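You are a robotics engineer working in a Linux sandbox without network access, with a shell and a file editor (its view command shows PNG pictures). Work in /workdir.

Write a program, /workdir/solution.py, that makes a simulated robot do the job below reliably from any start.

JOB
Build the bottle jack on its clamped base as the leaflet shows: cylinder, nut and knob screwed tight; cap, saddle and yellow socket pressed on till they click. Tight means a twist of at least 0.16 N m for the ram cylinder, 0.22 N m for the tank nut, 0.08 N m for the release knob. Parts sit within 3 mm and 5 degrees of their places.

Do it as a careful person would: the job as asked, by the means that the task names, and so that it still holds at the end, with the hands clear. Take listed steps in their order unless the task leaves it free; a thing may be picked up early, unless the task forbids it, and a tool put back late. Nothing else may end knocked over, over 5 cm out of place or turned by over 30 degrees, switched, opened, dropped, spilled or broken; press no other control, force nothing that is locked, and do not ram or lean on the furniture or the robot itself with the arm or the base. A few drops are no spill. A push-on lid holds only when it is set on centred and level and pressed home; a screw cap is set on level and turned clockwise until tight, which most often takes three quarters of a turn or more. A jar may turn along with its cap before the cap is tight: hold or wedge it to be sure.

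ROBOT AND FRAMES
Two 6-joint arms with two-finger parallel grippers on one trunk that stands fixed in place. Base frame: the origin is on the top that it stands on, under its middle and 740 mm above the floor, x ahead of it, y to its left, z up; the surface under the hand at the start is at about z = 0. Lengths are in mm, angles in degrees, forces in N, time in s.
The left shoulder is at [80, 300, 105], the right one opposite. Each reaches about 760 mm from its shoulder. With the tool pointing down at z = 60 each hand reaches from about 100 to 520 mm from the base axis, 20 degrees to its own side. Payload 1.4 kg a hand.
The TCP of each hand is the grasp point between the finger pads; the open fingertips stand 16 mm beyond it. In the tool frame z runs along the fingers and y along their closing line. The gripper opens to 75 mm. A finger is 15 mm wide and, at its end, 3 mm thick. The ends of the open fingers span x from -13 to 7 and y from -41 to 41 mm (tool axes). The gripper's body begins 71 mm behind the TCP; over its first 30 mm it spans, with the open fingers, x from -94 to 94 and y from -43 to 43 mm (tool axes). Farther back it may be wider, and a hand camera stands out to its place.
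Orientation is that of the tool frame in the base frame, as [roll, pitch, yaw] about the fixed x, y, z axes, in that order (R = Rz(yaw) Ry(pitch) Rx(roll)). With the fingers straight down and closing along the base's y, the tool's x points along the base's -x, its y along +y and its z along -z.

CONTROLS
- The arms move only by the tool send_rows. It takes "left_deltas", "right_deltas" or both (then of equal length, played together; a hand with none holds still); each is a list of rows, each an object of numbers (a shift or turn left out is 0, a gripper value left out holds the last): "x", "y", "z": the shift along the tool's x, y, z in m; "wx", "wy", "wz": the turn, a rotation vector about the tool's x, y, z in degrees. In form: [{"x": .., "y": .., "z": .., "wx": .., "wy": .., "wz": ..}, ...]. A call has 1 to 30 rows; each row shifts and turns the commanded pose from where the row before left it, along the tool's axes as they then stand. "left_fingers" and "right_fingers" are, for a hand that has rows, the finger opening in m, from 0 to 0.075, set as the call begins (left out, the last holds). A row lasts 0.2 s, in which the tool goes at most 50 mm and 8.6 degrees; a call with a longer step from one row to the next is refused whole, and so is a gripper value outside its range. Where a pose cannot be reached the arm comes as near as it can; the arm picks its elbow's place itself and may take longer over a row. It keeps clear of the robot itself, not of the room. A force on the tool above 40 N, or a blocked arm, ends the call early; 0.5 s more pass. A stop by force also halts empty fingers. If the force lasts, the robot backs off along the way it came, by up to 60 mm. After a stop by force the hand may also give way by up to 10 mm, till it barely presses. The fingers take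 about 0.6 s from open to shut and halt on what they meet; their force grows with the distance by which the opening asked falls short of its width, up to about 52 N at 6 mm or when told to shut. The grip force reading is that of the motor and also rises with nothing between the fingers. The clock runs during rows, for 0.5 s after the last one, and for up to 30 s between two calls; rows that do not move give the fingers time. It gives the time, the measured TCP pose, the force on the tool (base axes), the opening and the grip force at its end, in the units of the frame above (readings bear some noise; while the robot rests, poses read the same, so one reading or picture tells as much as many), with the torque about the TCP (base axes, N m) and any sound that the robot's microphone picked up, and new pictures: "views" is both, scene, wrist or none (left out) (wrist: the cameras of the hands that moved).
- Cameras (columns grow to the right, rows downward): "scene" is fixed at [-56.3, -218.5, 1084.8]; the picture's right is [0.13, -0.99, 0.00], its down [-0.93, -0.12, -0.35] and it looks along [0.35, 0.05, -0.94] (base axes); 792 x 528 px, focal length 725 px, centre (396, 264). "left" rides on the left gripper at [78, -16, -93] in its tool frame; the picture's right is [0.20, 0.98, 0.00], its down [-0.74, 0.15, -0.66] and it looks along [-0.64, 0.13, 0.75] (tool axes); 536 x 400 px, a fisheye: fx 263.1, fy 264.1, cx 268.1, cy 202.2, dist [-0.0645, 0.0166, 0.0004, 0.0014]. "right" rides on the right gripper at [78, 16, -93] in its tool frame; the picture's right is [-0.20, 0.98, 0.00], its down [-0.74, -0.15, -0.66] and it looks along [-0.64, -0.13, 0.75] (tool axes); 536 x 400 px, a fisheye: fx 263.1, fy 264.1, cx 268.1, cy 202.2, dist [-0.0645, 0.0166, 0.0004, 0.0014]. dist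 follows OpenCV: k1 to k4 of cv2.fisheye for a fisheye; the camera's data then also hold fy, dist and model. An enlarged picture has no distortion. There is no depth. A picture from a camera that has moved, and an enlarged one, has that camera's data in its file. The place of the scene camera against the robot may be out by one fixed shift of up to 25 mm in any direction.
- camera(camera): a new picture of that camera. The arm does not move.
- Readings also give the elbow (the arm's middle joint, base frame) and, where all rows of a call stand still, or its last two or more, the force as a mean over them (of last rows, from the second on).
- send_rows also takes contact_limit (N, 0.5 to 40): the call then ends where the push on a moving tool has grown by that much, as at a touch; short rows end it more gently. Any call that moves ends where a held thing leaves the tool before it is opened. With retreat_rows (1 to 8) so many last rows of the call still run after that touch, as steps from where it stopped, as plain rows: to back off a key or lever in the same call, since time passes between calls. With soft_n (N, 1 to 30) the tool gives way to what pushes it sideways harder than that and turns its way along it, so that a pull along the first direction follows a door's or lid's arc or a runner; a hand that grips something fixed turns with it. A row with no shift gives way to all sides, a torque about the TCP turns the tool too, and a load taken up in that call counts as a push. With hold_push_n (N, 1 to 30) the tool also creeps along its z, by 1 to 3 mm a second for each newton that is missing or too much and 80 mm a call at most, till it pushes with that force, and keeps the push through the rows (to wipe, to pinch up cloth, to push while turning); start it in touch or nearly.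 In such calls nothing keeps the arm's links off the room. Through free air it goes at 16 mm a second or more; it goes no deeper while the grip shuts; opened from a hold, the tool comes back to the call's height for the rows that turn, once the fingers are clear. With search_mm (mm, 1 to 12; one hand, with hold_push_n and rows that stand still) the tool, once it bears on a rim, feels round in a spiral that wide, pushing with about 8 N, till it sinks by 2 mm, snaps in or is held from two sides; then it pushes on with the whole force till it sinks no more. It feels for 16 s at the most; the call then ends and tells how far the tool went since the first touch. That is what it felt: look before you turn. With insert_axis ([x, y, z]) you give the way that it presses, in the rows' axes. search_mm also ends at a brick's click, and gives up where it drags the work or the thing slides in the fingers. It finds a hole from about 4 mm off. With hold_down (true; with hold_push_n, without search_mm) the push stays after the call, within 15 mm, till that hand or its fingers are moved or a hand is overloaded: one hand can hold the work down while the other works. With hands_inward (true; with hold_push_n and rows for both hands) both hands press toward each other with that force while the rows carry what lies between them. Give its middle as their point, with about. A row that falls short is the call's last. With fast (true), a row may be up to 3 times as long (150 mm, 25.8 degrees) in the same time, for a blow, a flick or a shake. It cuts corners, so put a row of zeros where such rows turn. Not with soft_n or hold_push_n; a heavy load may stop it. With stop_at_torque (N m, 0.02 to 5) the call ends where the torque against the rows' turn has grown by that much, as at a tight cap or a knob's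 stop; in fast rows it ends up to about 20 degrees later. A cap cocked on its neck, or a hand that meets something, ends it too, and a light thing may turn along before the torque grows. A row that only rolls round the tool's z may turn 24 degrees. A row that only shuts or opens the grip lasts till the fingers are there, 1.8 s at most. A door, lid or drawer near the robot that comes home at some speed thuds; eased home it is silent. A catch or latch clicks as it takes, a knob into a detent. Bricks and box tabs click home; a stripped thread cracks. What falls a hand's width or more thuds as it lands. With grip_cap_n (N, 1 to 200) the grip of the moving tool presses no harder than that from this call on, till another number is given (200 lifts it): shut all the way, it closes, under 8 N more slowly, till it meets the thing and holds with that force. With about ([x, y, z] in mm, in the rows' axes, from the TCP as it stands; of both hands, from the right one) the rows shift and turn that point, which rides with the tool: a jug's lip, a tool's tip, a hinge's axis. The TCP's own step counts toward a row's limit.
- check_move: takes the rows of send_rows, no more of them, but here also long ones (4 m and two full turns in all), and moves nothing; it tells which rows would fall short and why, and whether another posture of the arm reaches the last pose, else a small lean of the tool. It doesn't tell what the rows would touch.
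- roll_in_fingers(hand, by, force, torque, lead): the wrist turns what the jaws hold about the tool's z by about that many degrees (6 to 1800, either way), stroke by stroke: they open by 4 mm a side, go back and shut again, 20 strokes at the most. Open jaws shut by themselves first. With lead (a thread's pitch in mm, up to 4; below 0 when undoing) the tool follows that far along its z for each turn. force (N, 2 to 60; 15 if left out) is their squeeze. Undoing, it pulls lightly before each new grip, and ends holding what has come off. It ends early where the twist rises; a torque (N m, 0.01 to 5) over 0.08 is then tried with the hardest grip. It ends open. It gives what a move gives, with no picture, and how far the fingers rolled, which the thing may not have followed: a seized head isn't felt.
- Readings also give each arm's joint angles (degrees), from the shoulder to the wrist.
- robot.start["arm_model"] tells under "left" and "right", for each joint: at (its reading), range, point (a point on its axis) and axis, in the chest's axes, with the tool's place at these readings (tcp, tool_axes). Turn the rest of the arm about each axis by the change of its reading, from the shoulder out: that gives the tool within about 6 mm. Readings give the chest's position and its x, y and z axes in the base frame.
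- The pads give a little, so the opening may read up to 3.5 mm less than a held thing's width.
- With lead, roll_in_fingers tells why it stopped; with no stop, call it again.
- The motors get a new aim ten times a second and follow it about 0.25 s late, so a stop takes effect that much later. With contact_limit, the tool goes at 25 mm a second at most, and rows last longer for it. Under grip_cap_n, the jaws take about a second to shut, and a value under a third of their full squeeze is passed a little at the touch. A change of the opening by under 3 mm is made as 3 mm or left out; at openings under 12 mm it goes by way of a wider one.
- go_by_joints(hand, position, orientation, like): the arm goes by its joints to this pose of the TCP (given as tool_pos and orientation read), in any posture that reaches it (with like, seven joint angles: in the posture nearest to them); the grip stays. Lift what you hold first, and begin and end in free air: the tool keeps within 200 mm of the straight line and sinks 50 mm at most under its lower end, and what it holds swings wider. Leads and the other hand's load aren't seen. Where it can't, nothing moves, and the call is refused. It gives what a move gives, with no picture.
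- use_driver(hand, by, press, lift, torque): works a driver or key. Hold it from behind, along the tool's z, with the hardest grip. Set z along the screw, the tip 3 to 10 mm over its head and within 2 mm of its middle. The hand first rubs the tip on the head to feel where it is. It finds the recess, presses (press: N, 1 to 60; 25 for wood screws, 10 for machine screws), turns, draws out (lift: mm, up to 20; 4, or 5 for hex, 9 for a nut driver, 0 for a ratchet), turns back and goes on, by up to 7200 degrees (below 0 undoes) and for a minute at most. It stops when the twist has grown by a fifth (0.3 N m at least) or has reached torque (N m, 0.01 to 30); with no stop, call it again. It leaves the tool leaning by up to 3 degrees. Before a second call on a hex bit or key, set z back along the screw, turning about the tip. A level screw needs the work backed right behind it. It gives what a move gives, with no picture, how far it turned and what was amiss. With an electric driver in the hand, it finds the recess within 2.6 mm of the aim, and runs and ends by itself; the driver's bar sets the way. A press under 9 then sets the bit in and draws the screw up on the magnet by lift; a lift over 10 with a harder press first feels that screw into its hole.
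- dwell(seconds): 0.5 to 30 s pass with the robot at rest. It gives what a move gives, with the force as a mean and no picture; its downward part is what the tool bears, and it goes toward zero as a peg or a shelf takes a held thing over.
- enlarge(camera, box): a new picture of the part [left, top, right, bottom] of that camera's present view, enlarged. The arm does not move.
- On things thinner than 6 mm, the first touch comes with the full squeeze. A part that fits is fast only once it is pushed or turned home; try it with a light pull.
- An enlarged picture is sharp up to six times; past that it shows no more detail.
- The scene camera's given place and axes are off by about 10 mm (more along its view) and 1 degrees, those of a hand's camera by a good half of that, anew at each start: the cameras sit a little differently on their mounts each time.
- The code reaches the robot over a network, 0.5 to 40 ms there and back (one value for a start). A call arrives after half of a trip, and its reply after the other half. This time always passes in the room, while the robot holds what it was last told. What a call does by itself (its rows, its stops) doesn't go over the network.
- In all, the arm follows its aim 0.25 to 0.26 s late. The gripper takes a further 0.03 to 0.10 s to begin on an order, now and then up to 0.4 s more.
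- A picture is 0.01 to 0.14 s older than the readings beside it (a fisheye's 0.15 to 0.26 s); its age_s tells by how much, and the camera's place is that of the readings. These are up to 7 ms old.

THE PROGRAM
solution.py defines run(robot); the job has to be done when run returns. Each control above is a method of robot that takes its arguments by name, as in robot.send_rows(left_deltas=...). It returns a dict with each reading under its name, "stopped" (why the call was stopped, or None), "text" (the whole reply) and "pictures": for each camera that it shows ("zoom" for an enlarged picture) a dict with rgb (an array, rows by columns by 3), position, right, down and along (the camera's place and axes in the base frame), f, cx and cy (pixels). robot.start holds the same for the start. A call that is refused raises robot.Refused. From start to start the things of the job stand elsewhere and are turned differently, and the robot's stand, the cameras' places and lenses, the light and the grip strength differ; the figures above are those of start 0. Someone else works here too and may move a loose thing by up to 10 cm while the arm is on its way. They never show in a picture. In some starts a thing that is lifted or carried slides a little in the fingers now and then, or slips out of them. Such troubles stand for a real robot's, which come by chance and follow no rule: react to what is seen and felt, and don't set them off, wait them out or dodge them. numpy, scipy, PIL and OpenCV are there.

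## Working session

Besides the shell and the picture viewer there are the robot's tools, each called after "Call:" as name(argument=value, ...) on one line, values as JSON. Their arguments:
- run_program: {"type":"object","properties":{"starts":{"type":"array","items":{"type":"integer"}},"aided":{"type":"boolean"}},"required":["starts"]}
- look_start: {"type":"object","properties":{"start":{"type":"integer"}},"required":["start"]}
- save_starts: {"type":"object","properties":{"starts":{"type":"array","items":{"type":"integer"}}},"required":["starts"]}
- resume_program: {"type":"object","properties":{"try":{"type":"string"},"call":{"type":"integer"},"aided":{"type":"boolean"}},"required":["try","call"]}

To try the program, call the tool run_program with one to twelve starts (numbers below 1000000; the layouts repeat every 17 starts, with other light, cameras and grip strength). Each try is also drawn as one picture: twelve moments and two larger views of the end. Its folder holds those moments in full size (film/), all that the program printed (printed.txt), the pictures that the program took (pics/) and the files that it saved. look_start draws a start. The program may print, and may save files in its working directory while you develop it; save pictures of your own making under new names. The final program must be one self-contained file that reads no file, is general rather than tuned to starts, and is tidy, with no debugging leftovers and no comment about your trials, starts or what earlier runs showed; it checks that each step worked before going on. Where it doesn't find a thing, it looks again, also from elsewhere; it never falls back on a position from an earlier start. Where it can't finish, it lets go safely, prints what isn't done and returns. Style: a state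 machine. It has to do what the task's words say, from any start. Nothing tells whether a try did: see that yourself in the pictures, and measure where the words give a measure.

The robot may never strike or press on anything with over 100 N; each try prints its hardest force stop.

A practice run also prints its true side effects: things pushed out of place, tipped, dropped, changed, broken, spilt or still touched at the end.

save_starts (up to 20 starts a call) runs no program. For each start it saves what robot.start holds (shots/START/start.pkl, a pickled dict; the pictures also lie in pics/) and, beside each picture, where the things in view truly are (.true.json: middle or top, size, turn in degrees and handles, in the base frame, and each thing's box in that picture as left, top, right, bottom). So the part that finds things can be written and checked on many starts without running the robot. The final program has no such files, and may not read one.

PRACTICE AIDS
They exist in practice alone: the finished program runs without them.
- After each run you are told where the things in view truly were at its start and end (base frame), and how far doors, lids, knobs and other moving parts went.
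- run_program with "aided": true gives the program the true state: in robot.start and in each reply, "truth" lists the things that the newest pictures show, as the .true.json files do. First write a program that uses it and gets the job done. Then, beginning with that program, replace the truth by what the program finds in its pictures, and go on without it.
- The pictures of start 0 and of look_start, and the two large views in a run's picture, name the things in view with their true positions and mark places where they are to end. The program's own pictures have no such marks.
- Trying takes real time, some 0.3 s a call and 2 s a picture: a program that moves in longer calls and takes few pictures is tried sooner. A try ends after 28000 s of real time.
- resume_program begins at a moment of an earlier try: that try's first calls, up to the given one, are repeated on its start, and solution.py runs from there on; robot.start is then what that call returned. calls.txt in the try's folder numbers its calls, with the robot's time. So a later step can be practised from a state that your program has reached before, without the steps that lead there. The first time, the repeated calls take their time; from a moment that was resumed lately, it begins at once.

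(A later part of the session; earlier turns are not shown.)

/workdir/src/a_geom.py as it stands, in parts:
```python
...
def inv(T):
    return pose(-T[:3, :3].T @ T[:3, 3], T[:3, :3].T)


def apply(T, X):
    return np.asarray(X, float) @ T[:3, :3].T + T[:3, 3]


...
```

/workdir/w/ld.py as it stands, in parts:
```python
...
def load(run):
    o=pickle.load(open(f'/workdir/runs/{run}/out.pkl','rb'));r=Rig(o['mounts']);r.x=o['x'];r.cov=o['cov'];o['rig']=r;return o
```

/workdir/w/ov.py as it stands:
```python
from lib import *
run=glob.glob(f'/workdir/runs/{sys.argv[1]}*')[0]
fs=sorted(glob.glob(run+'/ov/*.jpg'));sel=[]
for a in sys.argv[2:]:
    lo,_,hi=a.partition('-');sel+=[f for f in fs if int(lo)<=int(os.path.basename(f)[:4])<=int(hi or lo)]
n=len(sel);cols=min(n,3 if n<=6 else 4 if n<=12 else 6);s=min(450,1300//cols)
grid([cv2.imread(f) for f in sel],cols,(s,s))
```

Call:
run_program(starts=[0,4,2], aided=true)

```text
start 0: the program ran to its end; ended at 698 s after 394 calls; force stops 1, the hardest at 40 N; side effects: none; picture: runs/015_start0/film.png
truly, at the start (base frame, mm): tank seal middle [282.0, -246.0, 14.0], turned -81.0 degrees; jack ram middle [345.0, 170.0, 77.0], turned -59.0 degrees; oil tank middle [410.0, 345.0, 50.0], turned -23.0 degrees; pump plunger middle [295.0, 140.0, 36.0], turned -59.0 degrees; overload valve cap middle [285.0, -39.0, 8.0], turned 4.0 degrees; release knob middle [260.0, -119.0, 17.0], turned 131.0 degrees; ram cylinder middle [442.0, -23.0, 56.0], turned 68.0 degrees; tank nut middle [113.0, 35.0, 12.0], turned -74.0 degrees; jack saddle middle [210.0, -67.0, 8.0], turned 104.0 degrees; handle socket middle [484.0, 89.0, 16.0], turned -169.0 degrees; valve stand middle [430.0, -200.0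, 11.0], turned -90.0 degrees; tube rack middle [351.0, 174.0, 13.0], turned -59.0 degrees; seal rest middle [282.0, -246.0, 6.0], turned -81.0 degrees; leaflet middle [599.0, -386.0, 133.0], turned -84.0 degrees
truly, at the end (base frame, mm): tank seal middle [374.0, 36.0, 20.0], turned -14.0 degrees; jack ram middle [345.0, 170.0, 77.0], turned -59.0 degrees; oil tank middle [410.0, 345.0, 50.0], turned -23.0 degrees; pump plunger middle [295.0, 140.0, 36.0], turned -59.0 degrees; overload valve cap middle [408.0, -14.0, 32.0], turned 32.0 degrees; release knob middle [334.0, -14.0, 39.0], turned 136.0 degrees; ram cylinder middle [374.0, 36.0, 74.0], turned 93.0 degrees; tank nut middle [113.0, 35.0, 12.0], turned -74.0 degrees; jack saddle middle [210.0, -67.0, 8.0], turned 104.0 degrees; handle socket middle [484.0, 89.0, 16.0], turned -169.0 degrees; tube rack middle [351.0, 174.0, 13.0], turned -59.0 degrees; valve stand middle [430.0, -200.0, 11.0], turned -90.0 degrees; seal rest middle [282.0, -246.0, 6.0], turned -81.0 degrees

start 4: the program ran to its end; ended at 94 s after 47 calls; force stops 0; side effects: none; picture: runs/015_start4/film.png
truly, at the start (base frame, mm): tank seal middle [169.0, -168.0, 14.0], turned -93.0 degrees; jack ram middle [399.0, 313.0, 77.0], turned -91.0 degrees; oil tank middle [161.0, 176.0, 50.0], turned -74.0 degrees; pump plunger middle [341.0, 314.0, 36.0], turned -91.0 degrees; overload valve cap middle [476.0, 182.0, 8.0], turned 10.0 degrees; release knob middle [519.0, -110.0, 17.0], turned 119.0 degrees; ram cylinder middle [169.0, 437.0, 56.0], turned 34.0 degrees; tank nut middle [244.0, 327.0, 12.0], turned 95.0 degrees; jack saddle middle [264.0, -317.0, 8.0], turned 95.0 degrees; handle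 socket middle [305.0, -93.0, 16.0], turned 53.0 degrees; tube rack middle [406.0, 313.0, 13.0], turned -91.0 degrees; valve stand middle [430.0, -100.0, 11.0], turned -90.0 degrees; leaflet middle [659.0, -187.0, 133.0], turned -88.0 degrees; seal rest middle [169.0, -168.0, 6.0], turned -93.0 degrees
truly, at the end (base frame, mm): tank seal middle [169.0, -168.0, 14.0], turned -93.0 degrees; jack ram middle [399.0, 313.0, 77.0], turned -91.0 degrees; oil tank middle [161.0, 176.0, 50.0], turned -74.0 degrees; pump plunger middle [341.0, 314.0, 36.0], turned -91.0 degrees; overload valve cap middle [476.0, 182.0, 8.0], turned 10.0 degrees; release knob middle [495.0, -178.0, 9.0], turned 144.0 degrees; ram cylinder middle [169.0, 437.0, 56.0], turned 34.0 degrees; tank nut middle [244.0, 327.0, 12.0], turned 95.0 degrees; jack saddle middle [264.0, -317.0, 8.0], turned 95.0 degrees; valve stand middle [430.0, -100.0, 11.0], turned -90.0 degrees; leaflet middle [659.0, -187.0, 133.0], turned -88.0 degrees; seal rest middle [169.0, -168.0, 6.0], turned -93.0 degrees; tube rack middle [406.0, 313.0, 13.0], turned -91.0 degrees

start 2: the program ran to its end; ended at 507 s after 276 calls; force stops 0; side effects: ja cover is still touched; picture: runs/015_start2/film.png
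truly, at the start (base frame, mm): tank seal middle [327.0, -514.0, 14.0], turned -126.0 degrees; jack ram middle [404.0, -8.0, 77.0], turned -83.0 degrees; oil tank middle [140.0, -20.0, 50.0], turned -29.0 degrees; pump plunger middle [347.0, -15.0, 36.0], turned -83.0 degrees; overload valve cap middle [273.0, -151.0, 8.0], turned -21.0 degrees; release knob middle [233.0, -250.0, 17.0], turned 106.0 degrees; ram cylinder middle [409.0, 101.0, 56.0], turned 14.0 degrees; tank nut middle [331.0, 147.0, 12.0], turned 109.0 degrees; jack saddle middle [120.0, -479.0, 8.0], turned 13.0 degrees; handle socket middle [304.0, -382.0, 16.0], turned 128.0 degrees; valve stand middle [430.0, -400.0, 11.0], turned -90.0 degrees; leaflet middle [591.0, -453.0, 133.0], turned -93.0 degrees; seal rest middle [327.0, -514.0, 6.0], turned -126.0 degrees; tube rack middle [411.0, -7.0, 13.0], turned -83.0 degrees
truly, at the end (base frame, mm): tank seal middle [327.0, -514.0, 14.0], turned -126.0 degrees; jack ram middle [404.0, -8.0, 77.0], turned -83.0 degrees; oil tank middle [140.0, -20.0, 50.0], turned -29.0 degrees; pump plunger middle [347.0, -15.0, 36.0], turned -83.0 degrees; overload valve cap middle [408.0, -214.0, 32.0], turned -28.0 degrees; release knob middle [334.0, -214.0, 39.0], turned 166.0 degrees; ram cylinder middle [409.0, 101.0, 56.0], turned 14.0 degrees; tank nut middle [331.0, 147.0, 12.0], turned 109.0 degrees; jack saddle middle [120.0, -479.0, 8.0], turned 13.0 degrees; handle socket middle [304.0, -382.0, 16.0], turned 128.0 degrees; valve stand middle [430.0, -400.0, 11.0], turned -90.0 degrees; tube rack middle [411.0, -7.0, 13.0], turned -83.0 degrees; leaflet middle [591.0, -453.0, 133.0], turned -93.0 degrees; seal rest middle [327.0, -514.0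, 6.0], turned -126.0 degrees
```

```bash
cd /workdir; for r in 015_start0 015_start4 015_start2; do echo $r; w/lg $r | grep -E "PLAN|BUILT|stalled|heard|stopped|Error|Setback"; done
```

```text
015_start0
44 PLAN knob right -1.02 10.0 34.88 120
74 stalled [-0.81 1.1 7.14] -0.0
204 BUILT knob [-13.18 -3.39 0.3 5.94 1.02 107.15] []
206 PLAN cap right -3.07 0.0 18.5 0
243 stalled [0.76 1.27 1.25] -0.0
247 > r 4 465.1 [50.5 33.8 23.9] tilt [-0.3 -0.] F [0.5 1. 9.5] L [-14. -3.3 -31.4] Tz -0.02 w 17.3 30.4 heard: snap
253 BUILT cap [-0.25 -0.16 -0.29 0.27 -0.02 119.32] ['snap']
255 PLAN seal right -2.97 0.0 11.3 0
290 stalled [-0.22 0.54 7.53] 5.95
297 BUILT seal [-0.33 -0.43 0.44 0.08 0.07 74.86] []
299 PLAN cylinder left -0.7 20.0 85.0 120
332 stalled [1.17 1.52 4.71] -0.0
 raise Setback(stopped)
<run_path>.Setback: stopped in row 6 (left hand): the force on the tool passed its limit at 40 N (the readings are from after the stop); the commanded pose is now the measured one
015_start4
44 PLAN knob right -1.63 20.0 36.87 120
 a.other().park();take(c,n,A);lift(c,a,A.lift);c.heard.clear();seat=set_on(c,n,B)
 raise Setback(f"the {name} is not where it was")
<run_path>.Setback: the knob is not where it was
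015_start2
45 PLAN knob right -1.24 10.0 34.88 120
85 stalled [-0.77 1.16 6.79] -0.0
225 BUILT knob [-17.82 -0.02 0.89 9.7 -6.97 137.91] []
227 PLAN cap right -2.57 0.0 18.5 0
261 stalled [-0.58 -0.56 2.14] -0.0
 raise Setback(f"the {arm.held} does not click")
<run_path>.Setback: the cap does not click
```

```bash
cd /workdir && w/lg 015_start4 36 50 | head -30; echo; w/lg 015_start0 372 400| head -40; echo; w/lg 015_start2 250 280 | head -40
```

```text
36 > r 8 72.4 [183. -37. 260.2] tilt [-21.7 17.6] F [-0.3 0.6 -1.5] L [-0.2 -0.8 3.4] Tz -0.01 w 74.8 0.0
37 jack right 0.76 1.0 [0.93 -0.57 -0.61 0.13 0.03 -0.01]
38 > r 16 76.3 [169. -77.9 177.7] tilt [-27.4 15.8] F [0.5 0.8 1.2] L [-0.2 -0.4 -2.4] Tz 0.01 w 74.8 0.0
39 jack right 0.77 1.0 [1.98 0.34 0.3 -0.04 0.16 -0.]
40 > r 8 78.5 [210.5 -123.6 210.] tilt [-23.7 25.6] F [1.1 1. 1.4] L [-1. -1.9 0.8] Tz -0.02 w 74.8 0.1
41 jack right 0.76 0.98 [0.01 -0.11 -0.43 0.07 0.02 -0.07]
42 > r 24 84.0 [597.1 -194.7 320.6] tilt [29.9 21.9] F [1.1 0.4 -1.2] L [-1.2 -0.9 -0.6] Tz 0.02 w 74.8 0.0
42 SNAPSHOT knob 42
43 > r 15 87.6 [360.5 48. 188.8] tilt [-35.2 19.9] F [-0.4 -0.3 0.8] L [-0.7 4.3 -3.8] Tz -0.01 w 74.8 0.0
44 sight right knob 0.63 1.0 [-8.9 -2.07 -2.19 -0.13 -0.34 0.46]
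44 PLAN knob right -1.63 20.0 36.87 120
45 > r 3 cap=200 fingers=0.04 90.5 [360.3 48.3 188.3] tilt [-35.3 20.] F [-0.6 -0.2 0.2] L [-0.8 3.1 -3.3] Tz 0.03 w 39.8 0.0
46 > r 14 94.1 [253.4 133.3 67.1] tilt [-4.9 19.6] F [-3.6 -1.9 -1.1] L [-1.7 2. -4.3] Tz 0.03 w 39.8 0.0
47 sight right knob 0.18 1.0 [2.98 -0.85 0.78 -0.02 -0.13 -0.08]
47 Traceback (most recent call last):
 File "solution.py", line 1682, in run
 snapshot(c,n);step(c,n)
 ~~~~^^^^^
 File "solution.py", line 1669, in step
 a.other().park();take(c,n,A);lift(c,a,A.lift);c.heard.clear();seat=set_on(c,n,B)
 ~~~~^^^^^^^
 File "solution.py", line 1430, in take
 raise Setback(f"the {name} is not where it was")
<run_path>.Setback: the knob is not where it was


372 > l 3 cap=45 fingers=0.0 652.9 [0.4 0.1 20.5] tilt [-0.1 0.1] F [1.3 -0.8 0.5] L [-4.1 1.5 0.9] Tz -0.04 w 31.6 41.2
373 > l 22 657.9 [-1.4 -0.3 18.2] tilt [0.9 0.5] F [-2.8 2.2 0.6] L [-2.7 1.7 -4.8] Tz 0.02 w 31.6 40.8
373 stroke 1.71 0.12 0.02
374 > l 3 659.0 [-1.5 -0.8 18.5] tilt [1.2 0.9] F [-6.2 4.4 0.3] L [0.1 0.5 -0.2] Tz 0.03 w 31.6 40.7
375 > l 3 cap=200 fingers=0.042 660.4 [0.8 1.9 19.1] tilt [1. 0.7] F [-3. 2. -1.5] L [-2.2 2.6 -0.9] Tz 0.07 w 41.5 0.2
376 > l 19 664.7 [1. 4.5 21.9] tilt [-0.3 -0.2] F [-1.6 1.6 -0.8] L [-4. 1.5 -0.9] Tz 0.0 w 41.5 0.0
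377 > l 3 665.8 [-0.2 -0.4 17.9] tilt [0. 0.2] F [3.5 -2.5 1.2] L [-4.4 1.6 1.9] Tz -0.08 w 41.5 0.1
378 > l 3 667.0 [0. -0.4 20.1] tilt [-0.2 -0.6] F [1.7 -1.1 -0.4] L [-3.5 1.7 2.4] Tz -0.03 w 41.5 0.0
379 > l 3 cap=45 fingers=0.0 668.3 [-0.2 0.4 20.] tilt [-0.2 -0.9] F [-1. 1.8 0.2] L [-3.9 1.4 2.4] Tz -0.01 w 31.6 41.4
380 > l 22 673.3 [-2.4 0.1 18.1] tilt [1.6 0.2] F [-6.5 4.1 0.8] L [-3.3 1.2 -5.8] Tz 0.09 w 31.6 40.9
380 stroke 1.21 0.01 0.09
381 > l 4 674.6 [-3. -0.4 18.6] tilt [2. 0.7] F [-7.4 5.1 0.] L [-0.1 0.2 -0.3] Tz 0.0 w 31.6 41.7
382 > l 3 cap=200 fingers=0.042 675.9 [-1.5 1.1 18.5] tilt [1.8 0.4] F [-2.6 1.5 -1.3] L [-1.3 1.2 -0.3] Tz -0.03 w 41.5 0.0
383 > l 19 680.3 [1. 5.5 22.] tilt [-0.1 0.5] F [0.1 0.4 -0.5] L [-5.1 1.8 -2.2] Tz -0.04 w 41.5 0.0
384 > l 4 681.6 [-1.3 -1.4 16.4] tilt [0.3 0.9] F [3.2 -2. 1.1] L [-4.7 0.9 0.9] Tz -0.04 w 41.5 0.0
385 > l 3 682.8 [0.2 -1.6 19.1] tilt [0.2 0.8] F [-0.8 1.4 -1.2] L [-3.9 1.4 1.1] Tz -0.02 w 41.5 0.0
386 > l 3 cap=45 fingers=0.0 684.3 [-0.4 -0.9 21.2] tilt [0.4 0.7] F [1.6 -0.8 0.9] L [-4.7 0.7 -0.9] Tz -0.03 w 31.6 41.4
387 > l 22 689.3 [-0.6 -1.6 17.] tilt [0.7 1.2] F [-8.6 5.3 -1.] L [-2.5 2. -7.7] Tz 0.48 w 31.6 41.1
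387 stroke 0.71 -1.09 0.48
388 > r 0 seconds=0.5 690.3 [512.1 -198.6 328.7] tilt [31.7 23.1] F [-0. 0.1 -0.1] L [1.2 0.7 1.2] Tz 0.01 w 68.0 0.0
389 > r 0 seconds=0.5 691.3 [512.1 -198.6 328.7] tilt [31.7 23.1] F [0.2 0.1 0.2] L [1.2 0.7 1.2] Tz -0.01 w 68.0 0.1
390 > r 0 seconds=0.5 692.3 [512.1 -198.6 328.7] tilt [31.7 23.1] F [0.2 -0.1 -0.] L [1.2 0.7 1.2] Tz 0.0 w 68.0 0.1
391 > r 0 seconds=0.5 693.4 [512.1 -198.6 328.7] tilt [31.7 23.1] F [0.1 0. -0.3] L [1.2 0.7 1.2] Tz 0.02 w 68.0 0.1
392 > l 4 694.7 [-1.8 -2. 17.8] tilt [1.3 1.9] F [-7.1 4.4 -0.] L [-0.2 0.1 -0.4] Tz 0.16 w 31.6 41.3
393 > l 3 cap=200 fingers=0.042 696.0 [-0.2 0.5 18.4] tilt [1.1 1.6] F [-3.2 1.9 -1.4] L [-2.3 1.2 -1.1] Tz 0.01 w 41.8 0.0
394 > l 10 697.6 [-4. 9. 120.9] tilt [15. -14.6] F [-1.7 0.3 0.] L [10.5 12.6 40.6] Tz 0.04 w 41.8 0.6 left hand out of reach, approached as far as the arm can: row 5 (row 5: joint 4 at its end (1 is at the shoulder); sh
394 Traceback (most recent call last):
 File "solution.py", line 1682, in run
 snapshot(c,n);step(c,n)
 ~~~~^^^^^
 File "solution.py", line 1673, in step
 let_go(c,B);show(c,n)
 ~~~~~~^^^^^
 File "solution.py", line 1583, in let_go
 arm.line(backed_off(arm.tool(), hold.way), step=8, lead=0)
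 ~~~~~~~~^^^^^^^^^^^^^^^^^^^^^^^^^^^^^^^^^^^^^^^^^^^^^^^^^^
 File "solution.py", line 937, in line
 self.send(glide(self.aim, twisted(self.aim_for(goal), lag * lead), step), **options)
 ~~~~~~~~~^^^^^^^^^^^^^^^^^^^^^^^^^^^^^^^^^^^^^^^^^^^^^^^^^^^^^^^^^^^^^^^^^^^^^^^^^^^
 File "solution.py", line 910, in send

250 > r 3 479.8 [50.8 34.6 32.6] tilt [-0. 0.2] F [1.4 0.6 0.8] L [1. -2.2 -0.7] Tz 0.01 w 17.0 30.4
251 > r 3 480.9 [50.8 34.6 32.6] tilt [-0. 0.2] F [-0.2 0.4 0.4] L [0.3 -1.6 -0.7] Tz -0.02 w 17.0 30.5
252 > r 3 482.0 [51.2 33. 31.3] tilt [-0.1 0.4] F [2.4 0.6 0.6] L [1.3 -1.5 0.6] Tz 0.02 w 17.0 30.0
253 > r 3 483.2 [51.1 33.2 31.1] tilt [-0.1 0.4] F [-2.1 -0.5 -0.] L [2. -0.6 -0.5] Tz 0.05 w 17.0 30.2
254 > r 3 484.3 [50.8 34. 30.6] tilt [-0. 0.4] F [-0.7 -0.9 0.4] L [2.1 -0.7 -1.3] Tz 0.01 w 17.0 30.3
255 > r 3 485.4 [50.4 34.6 30.1] tilt [-0. 0.2] F [-1.3 -1.2 0.7] L [1.5 -0.7 -2.1] Tz -0.01 w 17.0 30.5
256 > r 3 486.6 [50.2 33.9 28.7] tilt [0. 0.3] F [0.8 -0.3 0.6] L [1.6 -0.8 -2.] Tz 0.03 w 17.0 30.2
256 entered [-0.12 -0.09 4.85] [50.29 33.94 23.87]
257 > r 3 487.7 [49.7 33.6 25.4] tilt [0. 0.3] F [-0.1 -0.5 0.6] L [1.6 -1.1 -0.7] Tz 0.03 w 17.0 30.5
258 > r 3 488.8 [49.5 33.7 25.3] tilt [0. 0.3] F [0.4 -0.6 2.5] L [1.1 -1.1 -2.6] Tz 0.02 w 17.0 30.7
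259 > r 3 489.9 [49.7 33.7 25.6] tilt [-0.1 0.1] F [2.3 0.6 3.] L [0.9 -0.8 -4.5] Tz 0.03 w 17.0 30.5
260 > r 3 491.1 [49.6 33.7 25.7] tilt [-0. 0.] F [3. 0.7 5.4] L [0.7 -0.9 -6.4] Tz -0.01 w 17.0 30.7
261 held cap 0.79 0.63 [-0.34 -0.13 0.28 -0.28 0.52 -0.]
261 stalled [-0.58 -0.56 2.14] -0.0
261 SNAPSHOT cap_set 261
262 TRUTH cap 262 [408.0, -214.0, 33.0] -29.0 0 [25.0, 40.0] {}
263 > r 4 492.5 [49.9 33.3 25.3] tilt [-0.6 0.4] F [5.2 0.7 9.5] L [0.1 0.5 -11.7] Tz -0.04 w 17.0 30.6
264 > r 3 493.6 [49.7 33.3 25.2] tilt [-0.6 0.1] F [3.5 -0.4 10.] L [-0.1 0.7 -16.9] Tz 0.0 w 17.0 30.3
265 > r 3 494.7 [49.5 33.1 25.1] tilt [-0.5 0.2] F [1.7 -0.2 11.3] L [-0.3 1.2 -21.2] Tz 0.01 w 17.0 30.8
266 > r 3 495.9 [49.6 33.2 25.] tilt [-0.4 0.] F [-1.1 -0.5 11.9] L [-0.7 1.6 -25.8] Tz 0.0 w 17.0 30.1
267 > r 3 497.0 [49.6 32.9 25.2] tilt [-0.3 -0.2] F [2.2 -0. 14.7] L [-0.7 1.7 -30.1] Tz 0.02 w 17.0 30.4
268 > r 3 498.1 [49.7 32.9 25.] tilt [-0.3 -0.2] F [-1.2 -0.8 15.2] L [-1.2 2.6 -34.3] Tz 0.0 w 17.0 30.7
269 > r 3 499.2 [49.8 32.9 25.2] tilt [-0.4 -0.2] F [1.3 -0.5 18.7] L [-1.6 2.4 -38.8] Tz -0.05 w 17.0 30.1
270 > r 3 500.3 [49.2 32.8 24.9] tilt [-0.3 0.1] F [-1.7 -1.4 19.7] L [-2.3 2.5 -42.8] Tz 0.0 w 17.0 30.9
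271 > r 3 501.5 [49.3 32.8 25.1] tilt [-0.3 0.1] F [0.9 -1.2 22.2] L [-2.8 2.6 -47.5] Tz 0.05 w 17.0 30.3
272 > r 3 502.6 [49.2 32.5 25.1] tilt [-0.2 0.1] F [2.3 -0.8 25.] L [-3.3 3. -51.5] Tz -0.02 w 17.0 30.3
273 > r 3 503.7 [49.2 32.2 25.] tilt [-0.1 -0.1] F [0.7 0. 26.] L [-3.7 3.6 -55.8] Tz 0.0 w 17.0 30.6
274 > r 3 504.8 [49.3 31.4 24.] tilt [-0.2 0.2] F [-0.4 -0.7 27.8] L [-3.6 3.3 -59.3] Tz 0.0 w 17.0 30.3
275 > r 3 506.0 [49.6 30.3 23.2] tilt [-0.2 0.4] F [1.1 -0.8 29.7] L [-3.6 3.7 -63.6] Tz -0.01 w 17.0 30.3
276 > r 3 507.1 [49.7 29.8 20.6] tilt [-0.3 0.6] F [-0.1 -1.4 31.] L [-4.3 4.2 -66.1] Tz 0.02 w 17.0 30.5
276 Traceback (most recent call last):
 File "solution.py", line 1682, in run
 snapshot(c,n);step(c,n)
 ~~~~^^^^^
 File "solution.py", line 1672, in step
 elif p.clicks: click(c,a,seat)
 ~~~~~^^^^^^^^^^
 File "solution.py", line 1572, in click
 raise Setback(f"the {arm.held} does not click")
<run_path>.Setback: the cap does not click
```

View /workdir/runs/015_start4/film.png

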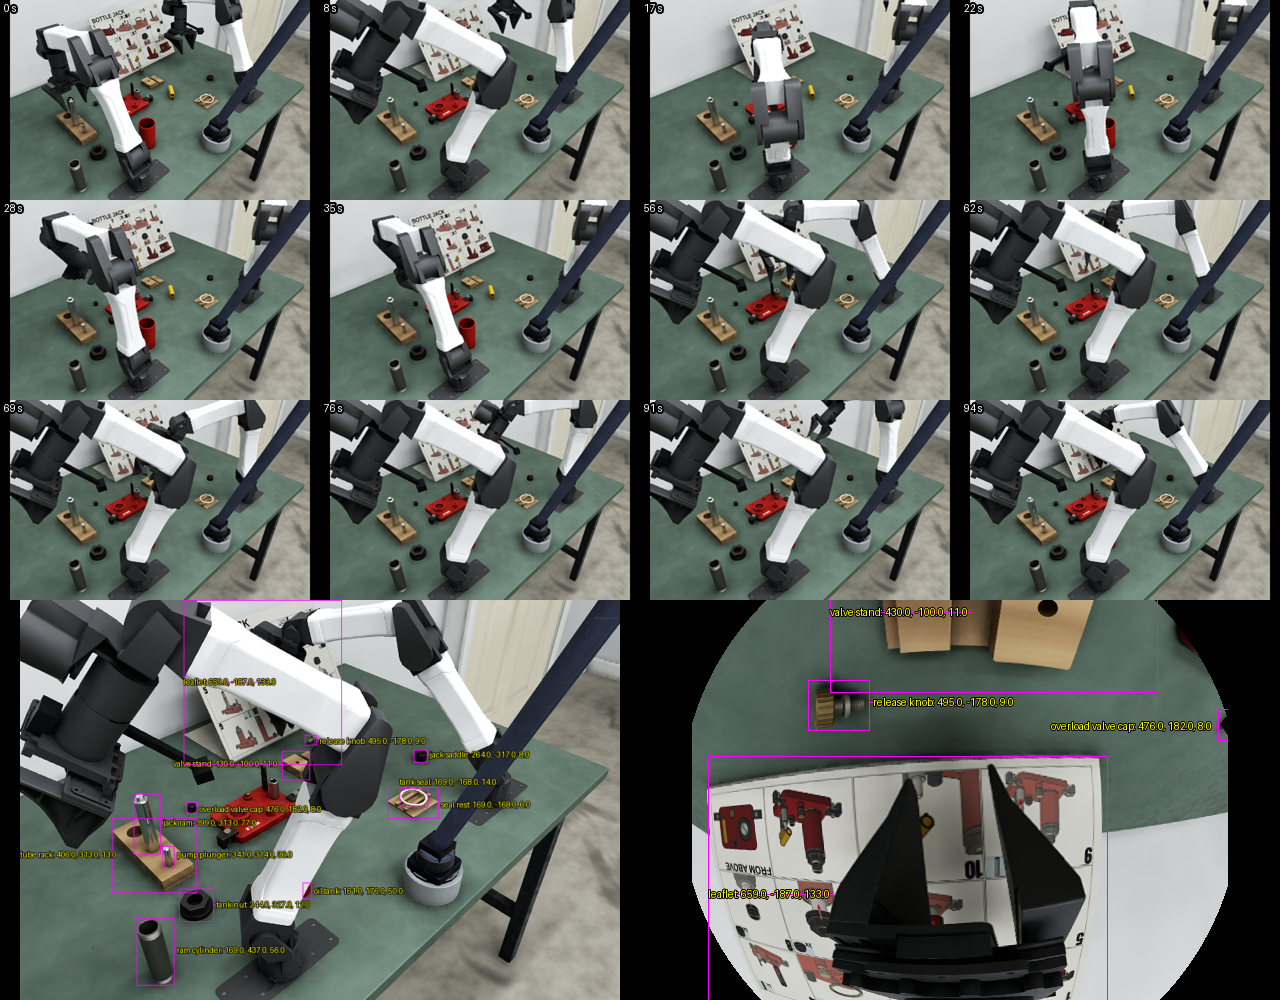

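```bash
cd /workdir/w && python3 - <<'E'
from lib import *
for r in ('015_start0','015_start2'):
    d=pickle.load(open(f'../runs/{r}/state_cap_set.pkl','rb'));g=d['arms']['right'][3]
    print(apply(inv(g),[(5.7,9,16),(-5.7,9,16),(5.7,-9,16)]))
E
./lg 015_start2 226 243; python3 ov.py 015_start2 224 225 237-248 261
```

```text
[[-6.91 -9.08  1.75]
 [-9.89  1.92  1.65]
 [10.47 -4.37  1.8 ]]
[[-10.31  -0.05   0.04]
 [ -4.62   9.83   0.19]
 [  5.28  -9.04   0.12]]
226 > r 6 454.4 [2.4 -127.3 110.] tilt [-1. 0.4] F [-1.3 -1.6 -1.3] L [21.4 5.3 0.8] Tz -0.04 w 33.3 0.0
227 sight right cap 0.83 1.0 [0.3 5.07 -0.12 -0.07 -0.11 0.]
227 PLAN cap right -2.57 0.0 18.5 0
228 > r 3 cap=200 fingers=0.034 456.4 [2.4 -127.3 110.] tilt [-1. 0.4] F [-0.5 -0.7 -0.6] L [4.8 1. 1.1] Tz 0.01 w 33.3 0.1
229 > r 20 460.9 [-12.4 -107. 42.] tilt [0.3 -0.3] F [1.5 0.6 0.3] L [5.7 1.1 1.4] Tz 0.01 w 33.3 0.0
230 sight right cap 0.84 1.0 [0.15 -0.27 0.07 0.17 -0.13 0.08]
231 > r 3 462.1 [-13.5 -103.3 42.1] tilt [0.1 0.1] F [-1.8 -0.6 -0.4] L [5.2 0.2 1.3] Tz -0.02 w 33.3 0.0
232 > r 4 463.5 [-13.8 -101.5 32.6] tilt [-0.1 0.3] F [-0.5 0.6 0.9] L [2.8 -0.7 -1.5] Tz 0.02 w 33.3 0.0
233 sight right cap 0.84 1.0 [0.29 0.03 -0.33 0.02 0.01 0.02]
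234 > r 4 464.9 [-13.3 -101.8 20.6] tilt [-0.1 0.4] F [-0.7 -0.6 0.8] L [2.5 -0.9 -1.2] Tz 0.03 w 33.3 0.0
235 > r 3 466.0 [-13.6 -101.1 17.9] tilt [-0.2 0.5] F [-0. 0.1 1.2] L [2.5 -1.1 -1.] Tz -0.01 w 33.3 0.1
236 > r 3 cap=35 fingers=0.0 467.7 [-13. -101. 16.5] tilt [-0.1 0.1] F [-0.5 -0. -0.] L [2.4 -0.5 0.4] Tz -0.03 w 17.0 30.3
237 sight right cap 0.79 0.62 [0.14 -0.21 0.35 0.06 0.17 0.]
238 > r 3 468.9 [-12.8 -101. 0.3] tilt [0.2 -0.1] F [-0.7 -0.8 0.5] L [0.7 -0.4 -0.2] Tz 0.04 w 17.0 30.0
239 > r 6 470.6 [-12.9 -102.3 18.7] tilt [-0.2 0.5] F [-0.2 -0.6 -1.8] L [2.4 -0.8 2.1] Tz 0.05 w 17.0 30.1
240 held cap 0.76 0.62 [-0.2 0.1 -0.17 0.06 0.01 -0.]
241 > r 11 473.6 [47.5 30.3 49.2] tilt [0.1 -0.1] F [-3.2 -0.4 -0.3] L [3.4 -1.2 -1.2] Tz -0.03 w 17.0 30.1
242 held cap 0.81 0.63 [-0.2 -0.03 0.27 0. 0.1 -0.]
243 jack right 0.74 0.91 [0.04 -0.58 -0.65 0.04 -0. -0.05]
```

View /workdir/w/t.png

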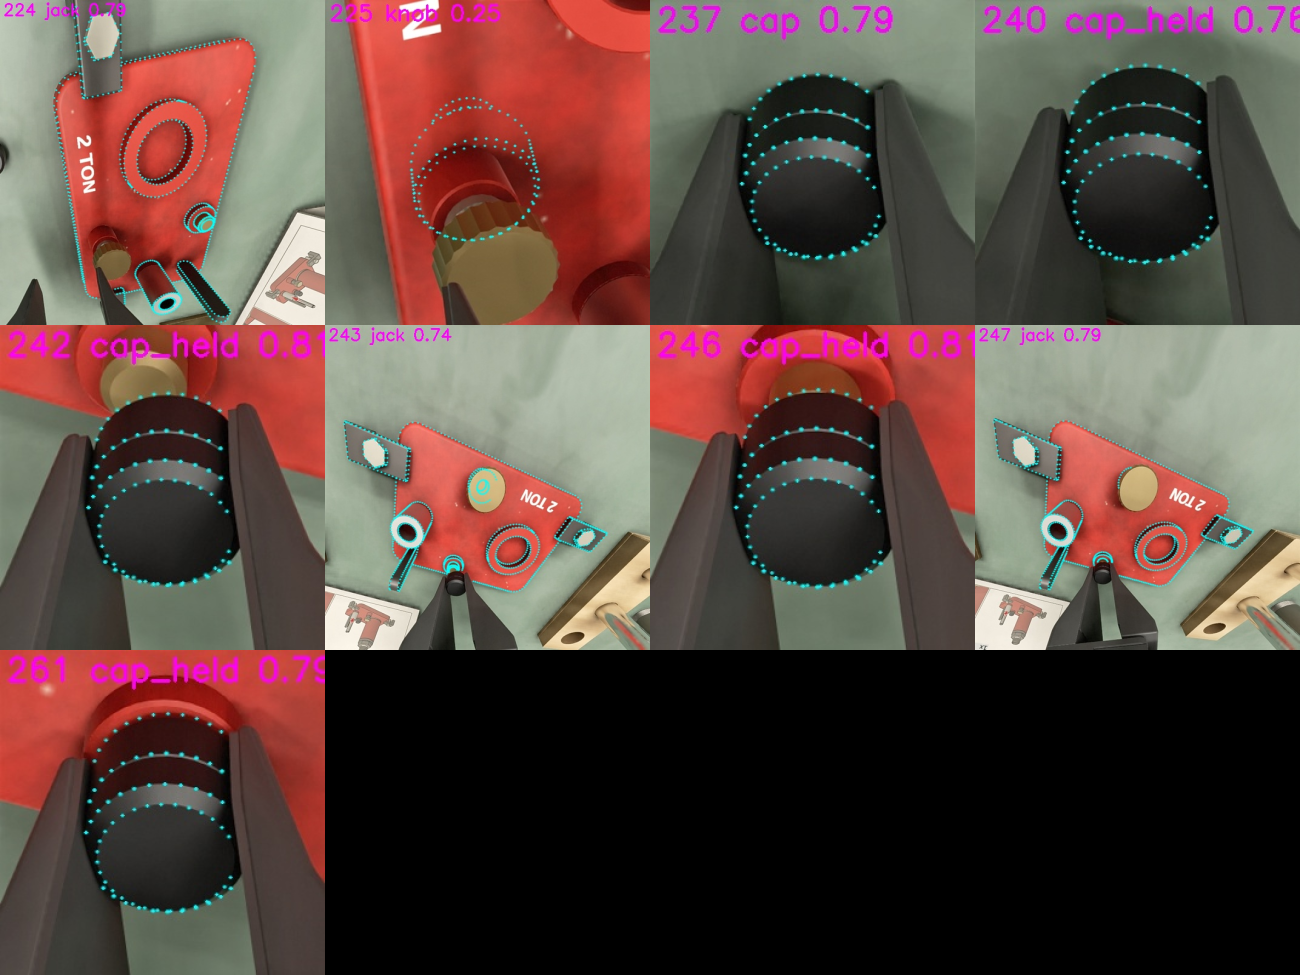

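```bash
cd /workdir && w/lg 015_start2 186 225; grep -h "out of reach\|approached" runs/015_start2/log.txt | cut -c1-400 | head
```

```text
186 > r 24 376.9 [50.3 -41.7 22.2] tilt [0. -2.5] F [3.3 1.2 1.2] L [0.8 -0.2 -3.2] Tz 0.07 w 22.8 35.0
186 stroke 1.25 0.13 0.07
187 > r 3 378.0 [50.1 -40.1 22.] tilt [0.7 -5.4] F [7.7 1.4 0.7] L [0.4 -0.8 0.6] Tz 0.02 w 23.5 37.5
188 > r 3 cap=200 fingers=0.034 379.3 [50.5 -44.5 23.1] tilt [0.7 -4.8] F [4.7 1.3 0.2] L [4.3 0.1 -0.6] Tz -0.01 w 33.3 0.8
189 > r 19 383.7 [54.9 -56.9 23.] tilt [-0.5 -0.2] F [1.7 0. -0.1] L [16.6 3.7 0.4] Tz -0.01 w 33.3 0.1
190 > r 5 385.2 [50.2 -41.4 22.3] tilt [-0.5 -0.4] F [-2.6 -0.8 -0.3] L [17.5 3.8 1.] Tz 0.02 w 33.3 0.1
191 > r 3 cap=35 fingers=0.0 386.7 [50.9 -40.8 22.4] tilt [-0.8 -0.4] F [-0.2 -0. 0.1] L [17. 4.1 0.9] Tz 0.02 w 22.8 33.2
192 > r 24 392.0 [50.5 -41.3 22.2] tilt [-0.1 -3.7] F [5.5 0.8 -0.3] L [0.7 -0.8 -3.] Tz -0.02 w 23.1 35.5
192 stroke 0.83 0.08 -0.02
193 > r 3 393.2 [50.5 -39.5 21.7] tilt [0.6 -6.9] F [7.4 1.4 -0.] L [0.4 -0.6 0.9] Tz 0.04 w 23.5 38.1
194 > r 3 cap=200 fingers=0.034 394.5 [50.5 -44.2 21.8] tilt [0.2 -6.1] F [3.3 0.6 -0.8] L [4.6 -0.7 0.7] Tz 0.0 w 33.7 0.3
195 > r 19 398.8 [55.1 -57.3 21.6] tilt [0.1 0.1] F [0.4 0. 0.1] L [17.8 5.1 1.9] Tz -0.07 w 33.7 0.4
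196 > r 6 400.6 [48.5 -41. 23.9] tilt [0.3 0.2] F [-1.3 -0.4 -0.3] L [19.3 3.5 1.] Tz -0.05 w 33.7 0.1
197 > r 3 401.7 [48.4 -40.3 23.] tilt [0.4 0.3] F [-1.9 -0. -0.6] L [19.6 3. 1.] Tz -0.06 w 33.7 0.0
198 > r 3 402.8 [49.1 -39. 22.8] tilt [0.6 0.4] F [-1.3 -0. -0.7] L [19. 2.2 1.2] Tz 0.0 w 33.7 0.1
199 > r 3 cap=35 fingers=0.0 404.3 [49. -38.9 22.8] tilt [0.7 0.3] F [-1.3 -0.5 -0.1] L [18.9 2.1 1.2] Tz -0.01 w 22.4 32.9
200 > r 24 409.7 [49.7 -41.8 21.8] tilt [-0. -3.4] F [2.6 -0.8 1.4] L [1.2 -0.7 -3.3] Tz 0.08 w 23.1 34.6
200 stroke 0.42 -0.33 0.08
201 > r 3 410.8 [50.1 -39.8 21.3] tilt [0.5 -6.8] F [8.3 0.3 -0.1] L [0.3 -0.3 1.] Tz 0.04 w 23.5 37.2
202 > r 3 cap=200 fingers=0.034 412.1 [51.3 -44.4 21.4] tilt [0.4 -6.2] F [4.6 0.3 -0.7] L [4.5 0.8 0.8] Tz 0.03 w 33.7 0.6
203 > r 19 416.4 [55.8 -59.3 21.7] tilt [-0.4 -0.1] F [-2. -1.2 -1.] L [18.7 4.8 1.1] Tz -0.05 w 33.3 0.1
204 > r 6 418.2 [49.9 -42.5 22.4] tilt [-0.3 -0.1] F [-2.4 -0.9 -0.6] L [20.2 4.4 1.] Tz -0.02 w 33.3 0.1
205 > r 3 419.3 [49.5 -39.9 22.6] tilt [-0.2 -0.2] F [-2.7 0.1 -0.7] L [19.5 3.1 0.7] Tz 0.0 w 33.3 0.1
206 > r 3 420.4 [50.7 -39.9 21.8] tilt [-0.2 -0.2] F [2.2 0.9 0.7] L [18.8 2.7 1.2] Tz -0.02 w 33.3 0.0
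207 > r 3 cap=35 fingers=0.0 421.9 [50.9 -39.9 21.7] tilt [-0.1 -0.1] F [0.5 0.5 0.2] L [18.8 2.9 1.3] Tz -0.03 w 22.8 32.2
208 > r 24 427.3 [50.4 -40.8 20.8] tilt [0.1 -3.6] F [2.9 0.6 -0.1] L [0.9 -0.3 -1.9] Tz 0.13 w 23.1 33.9
208 stroke -0.0 -1.28 0.13
209 > r 3 428.4 [50.2 -39. 21.4] tilt [0.9 -7.2] F [7.6 1.4 -0.] L [0.5 -0.5 -0.] Tz 0.08 w 23.5 36.8
210 > r 3 cap=200 fingers=0.034 429.7 [51.2 -43.6 22.1] tilt [0.8 -6.5] F [5.2 1.2 -1.1] L [4.5 0.9 -0.8] Tz 0.01 w 33.7 1.4
211 > r 19 434.1 [54.9 -59.8 23.6] tilt [-0.1 -0.3] F [-1.4 -0.9 -0.5] L [19.5 4.1 -0.4] Tz 0.0 w 33.7 0.4
212 > r 6 435.8 [49.2 -41.8 22.4] tilt [-0.2 -0.2] F [-2.2 -0.6 -0.8] L [20.7 3.5 -0.2] Tz -0.01 w 33.7 0.0
213 > r 3 436.9 [49.4 -40.7 23.5] tilt [-0.1 -0.3] F [-2.3 0.1 -0.7] L [20.7 3.1 -1.] Tz -0.02 w 33.7 0.1
214 > r 3 cap=35 fingers=0.0 438.4 [49.3 -39.8 23.4] tilt [0.1 -0.2] F [-0.1 -0.3 0.2] L [19.7 3. -0.9] Tz 0.02 w 22.8 33.5
215 > r 24 443.8 [34.5 -41.7 22.1] tilt [3.8 -3.9] F [4.7 4.5 1.9] L [1.3 -13.4 -4.4] Tz 0.35 w 22.4 31.6
215 stroke -0.42 0.05 0.35
216 > r 0 seconds=0.5 444.8 [34.5 -41.7 22.1] tilt [3.8 -3.9] F [3.4 4.2 1.3] L [1.3 -13.4 -4.4] Tz 0.39 w 22.4 31.2
217 > r 0 seconds=0.5 445.8 [34.5 -41.7 22.1] tilt [3.8 -3.9] F [3.3 4.1 1.3] L [1.3 -13.5 -4.4] Tz 0.34 w 22.4 31.6
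218 > r 0 seconds=0.5 446.8 [34.5 -41.7 22.1] tilt [3.8 -3.9] F [3.2 4.1 0.6] L [1.3 -13.5 -4.4] Tz 0.36 w 22.4 31.6
219 > r 0 seconds=0.5 447.8 [34.5 -41.7 22.1] tilt [3.8 -3.9] F [3.3 4.1 0.9] L [1.3 -13.5 -4.4] Tz 0.36 w 22.4 31.2
220 > r 5 449.3 [32.6 -39.9 22.8] tilt [5.1 -7.7] F [6.2 1.1 -0.1] L [0.8 -2.1 -0.] Tz 0.14 w 22.4 32.2
221 > r 3 cap=200 fingers=0.034 450.7 [33.5 -44.9 23.6] tilt [5. -7.1] F [3.9 1.3 -1.1] L [5.3 -0.6 -0.9] Tz 0.05 w 33.7 1.0
222 > r 6 452.4 [39.5 -73. 87.6] tilt [4.9 7.8] F [0.3 -0.3 -0.9] L [20.5 4.7 1.4] Tz 0.0 w 33.3 0.1
223 TRUTH knob 223 [334.0, -214.0, 39.0] 166.0 0 [22.0, 55.0] {}
224 jack right 0.79 0.8 [0.26 0.25 0.38 -0.02 -0.05 0.07]
225 sight right knob 0.25 0.9 [2.27 1.28 -8.25 1.18 -0.69 7.51]
225 BUILT knob [-17.82 -0.02 0.89 9.7 -6.97 137.91] []
225 SNAPSHOT cap 225
```

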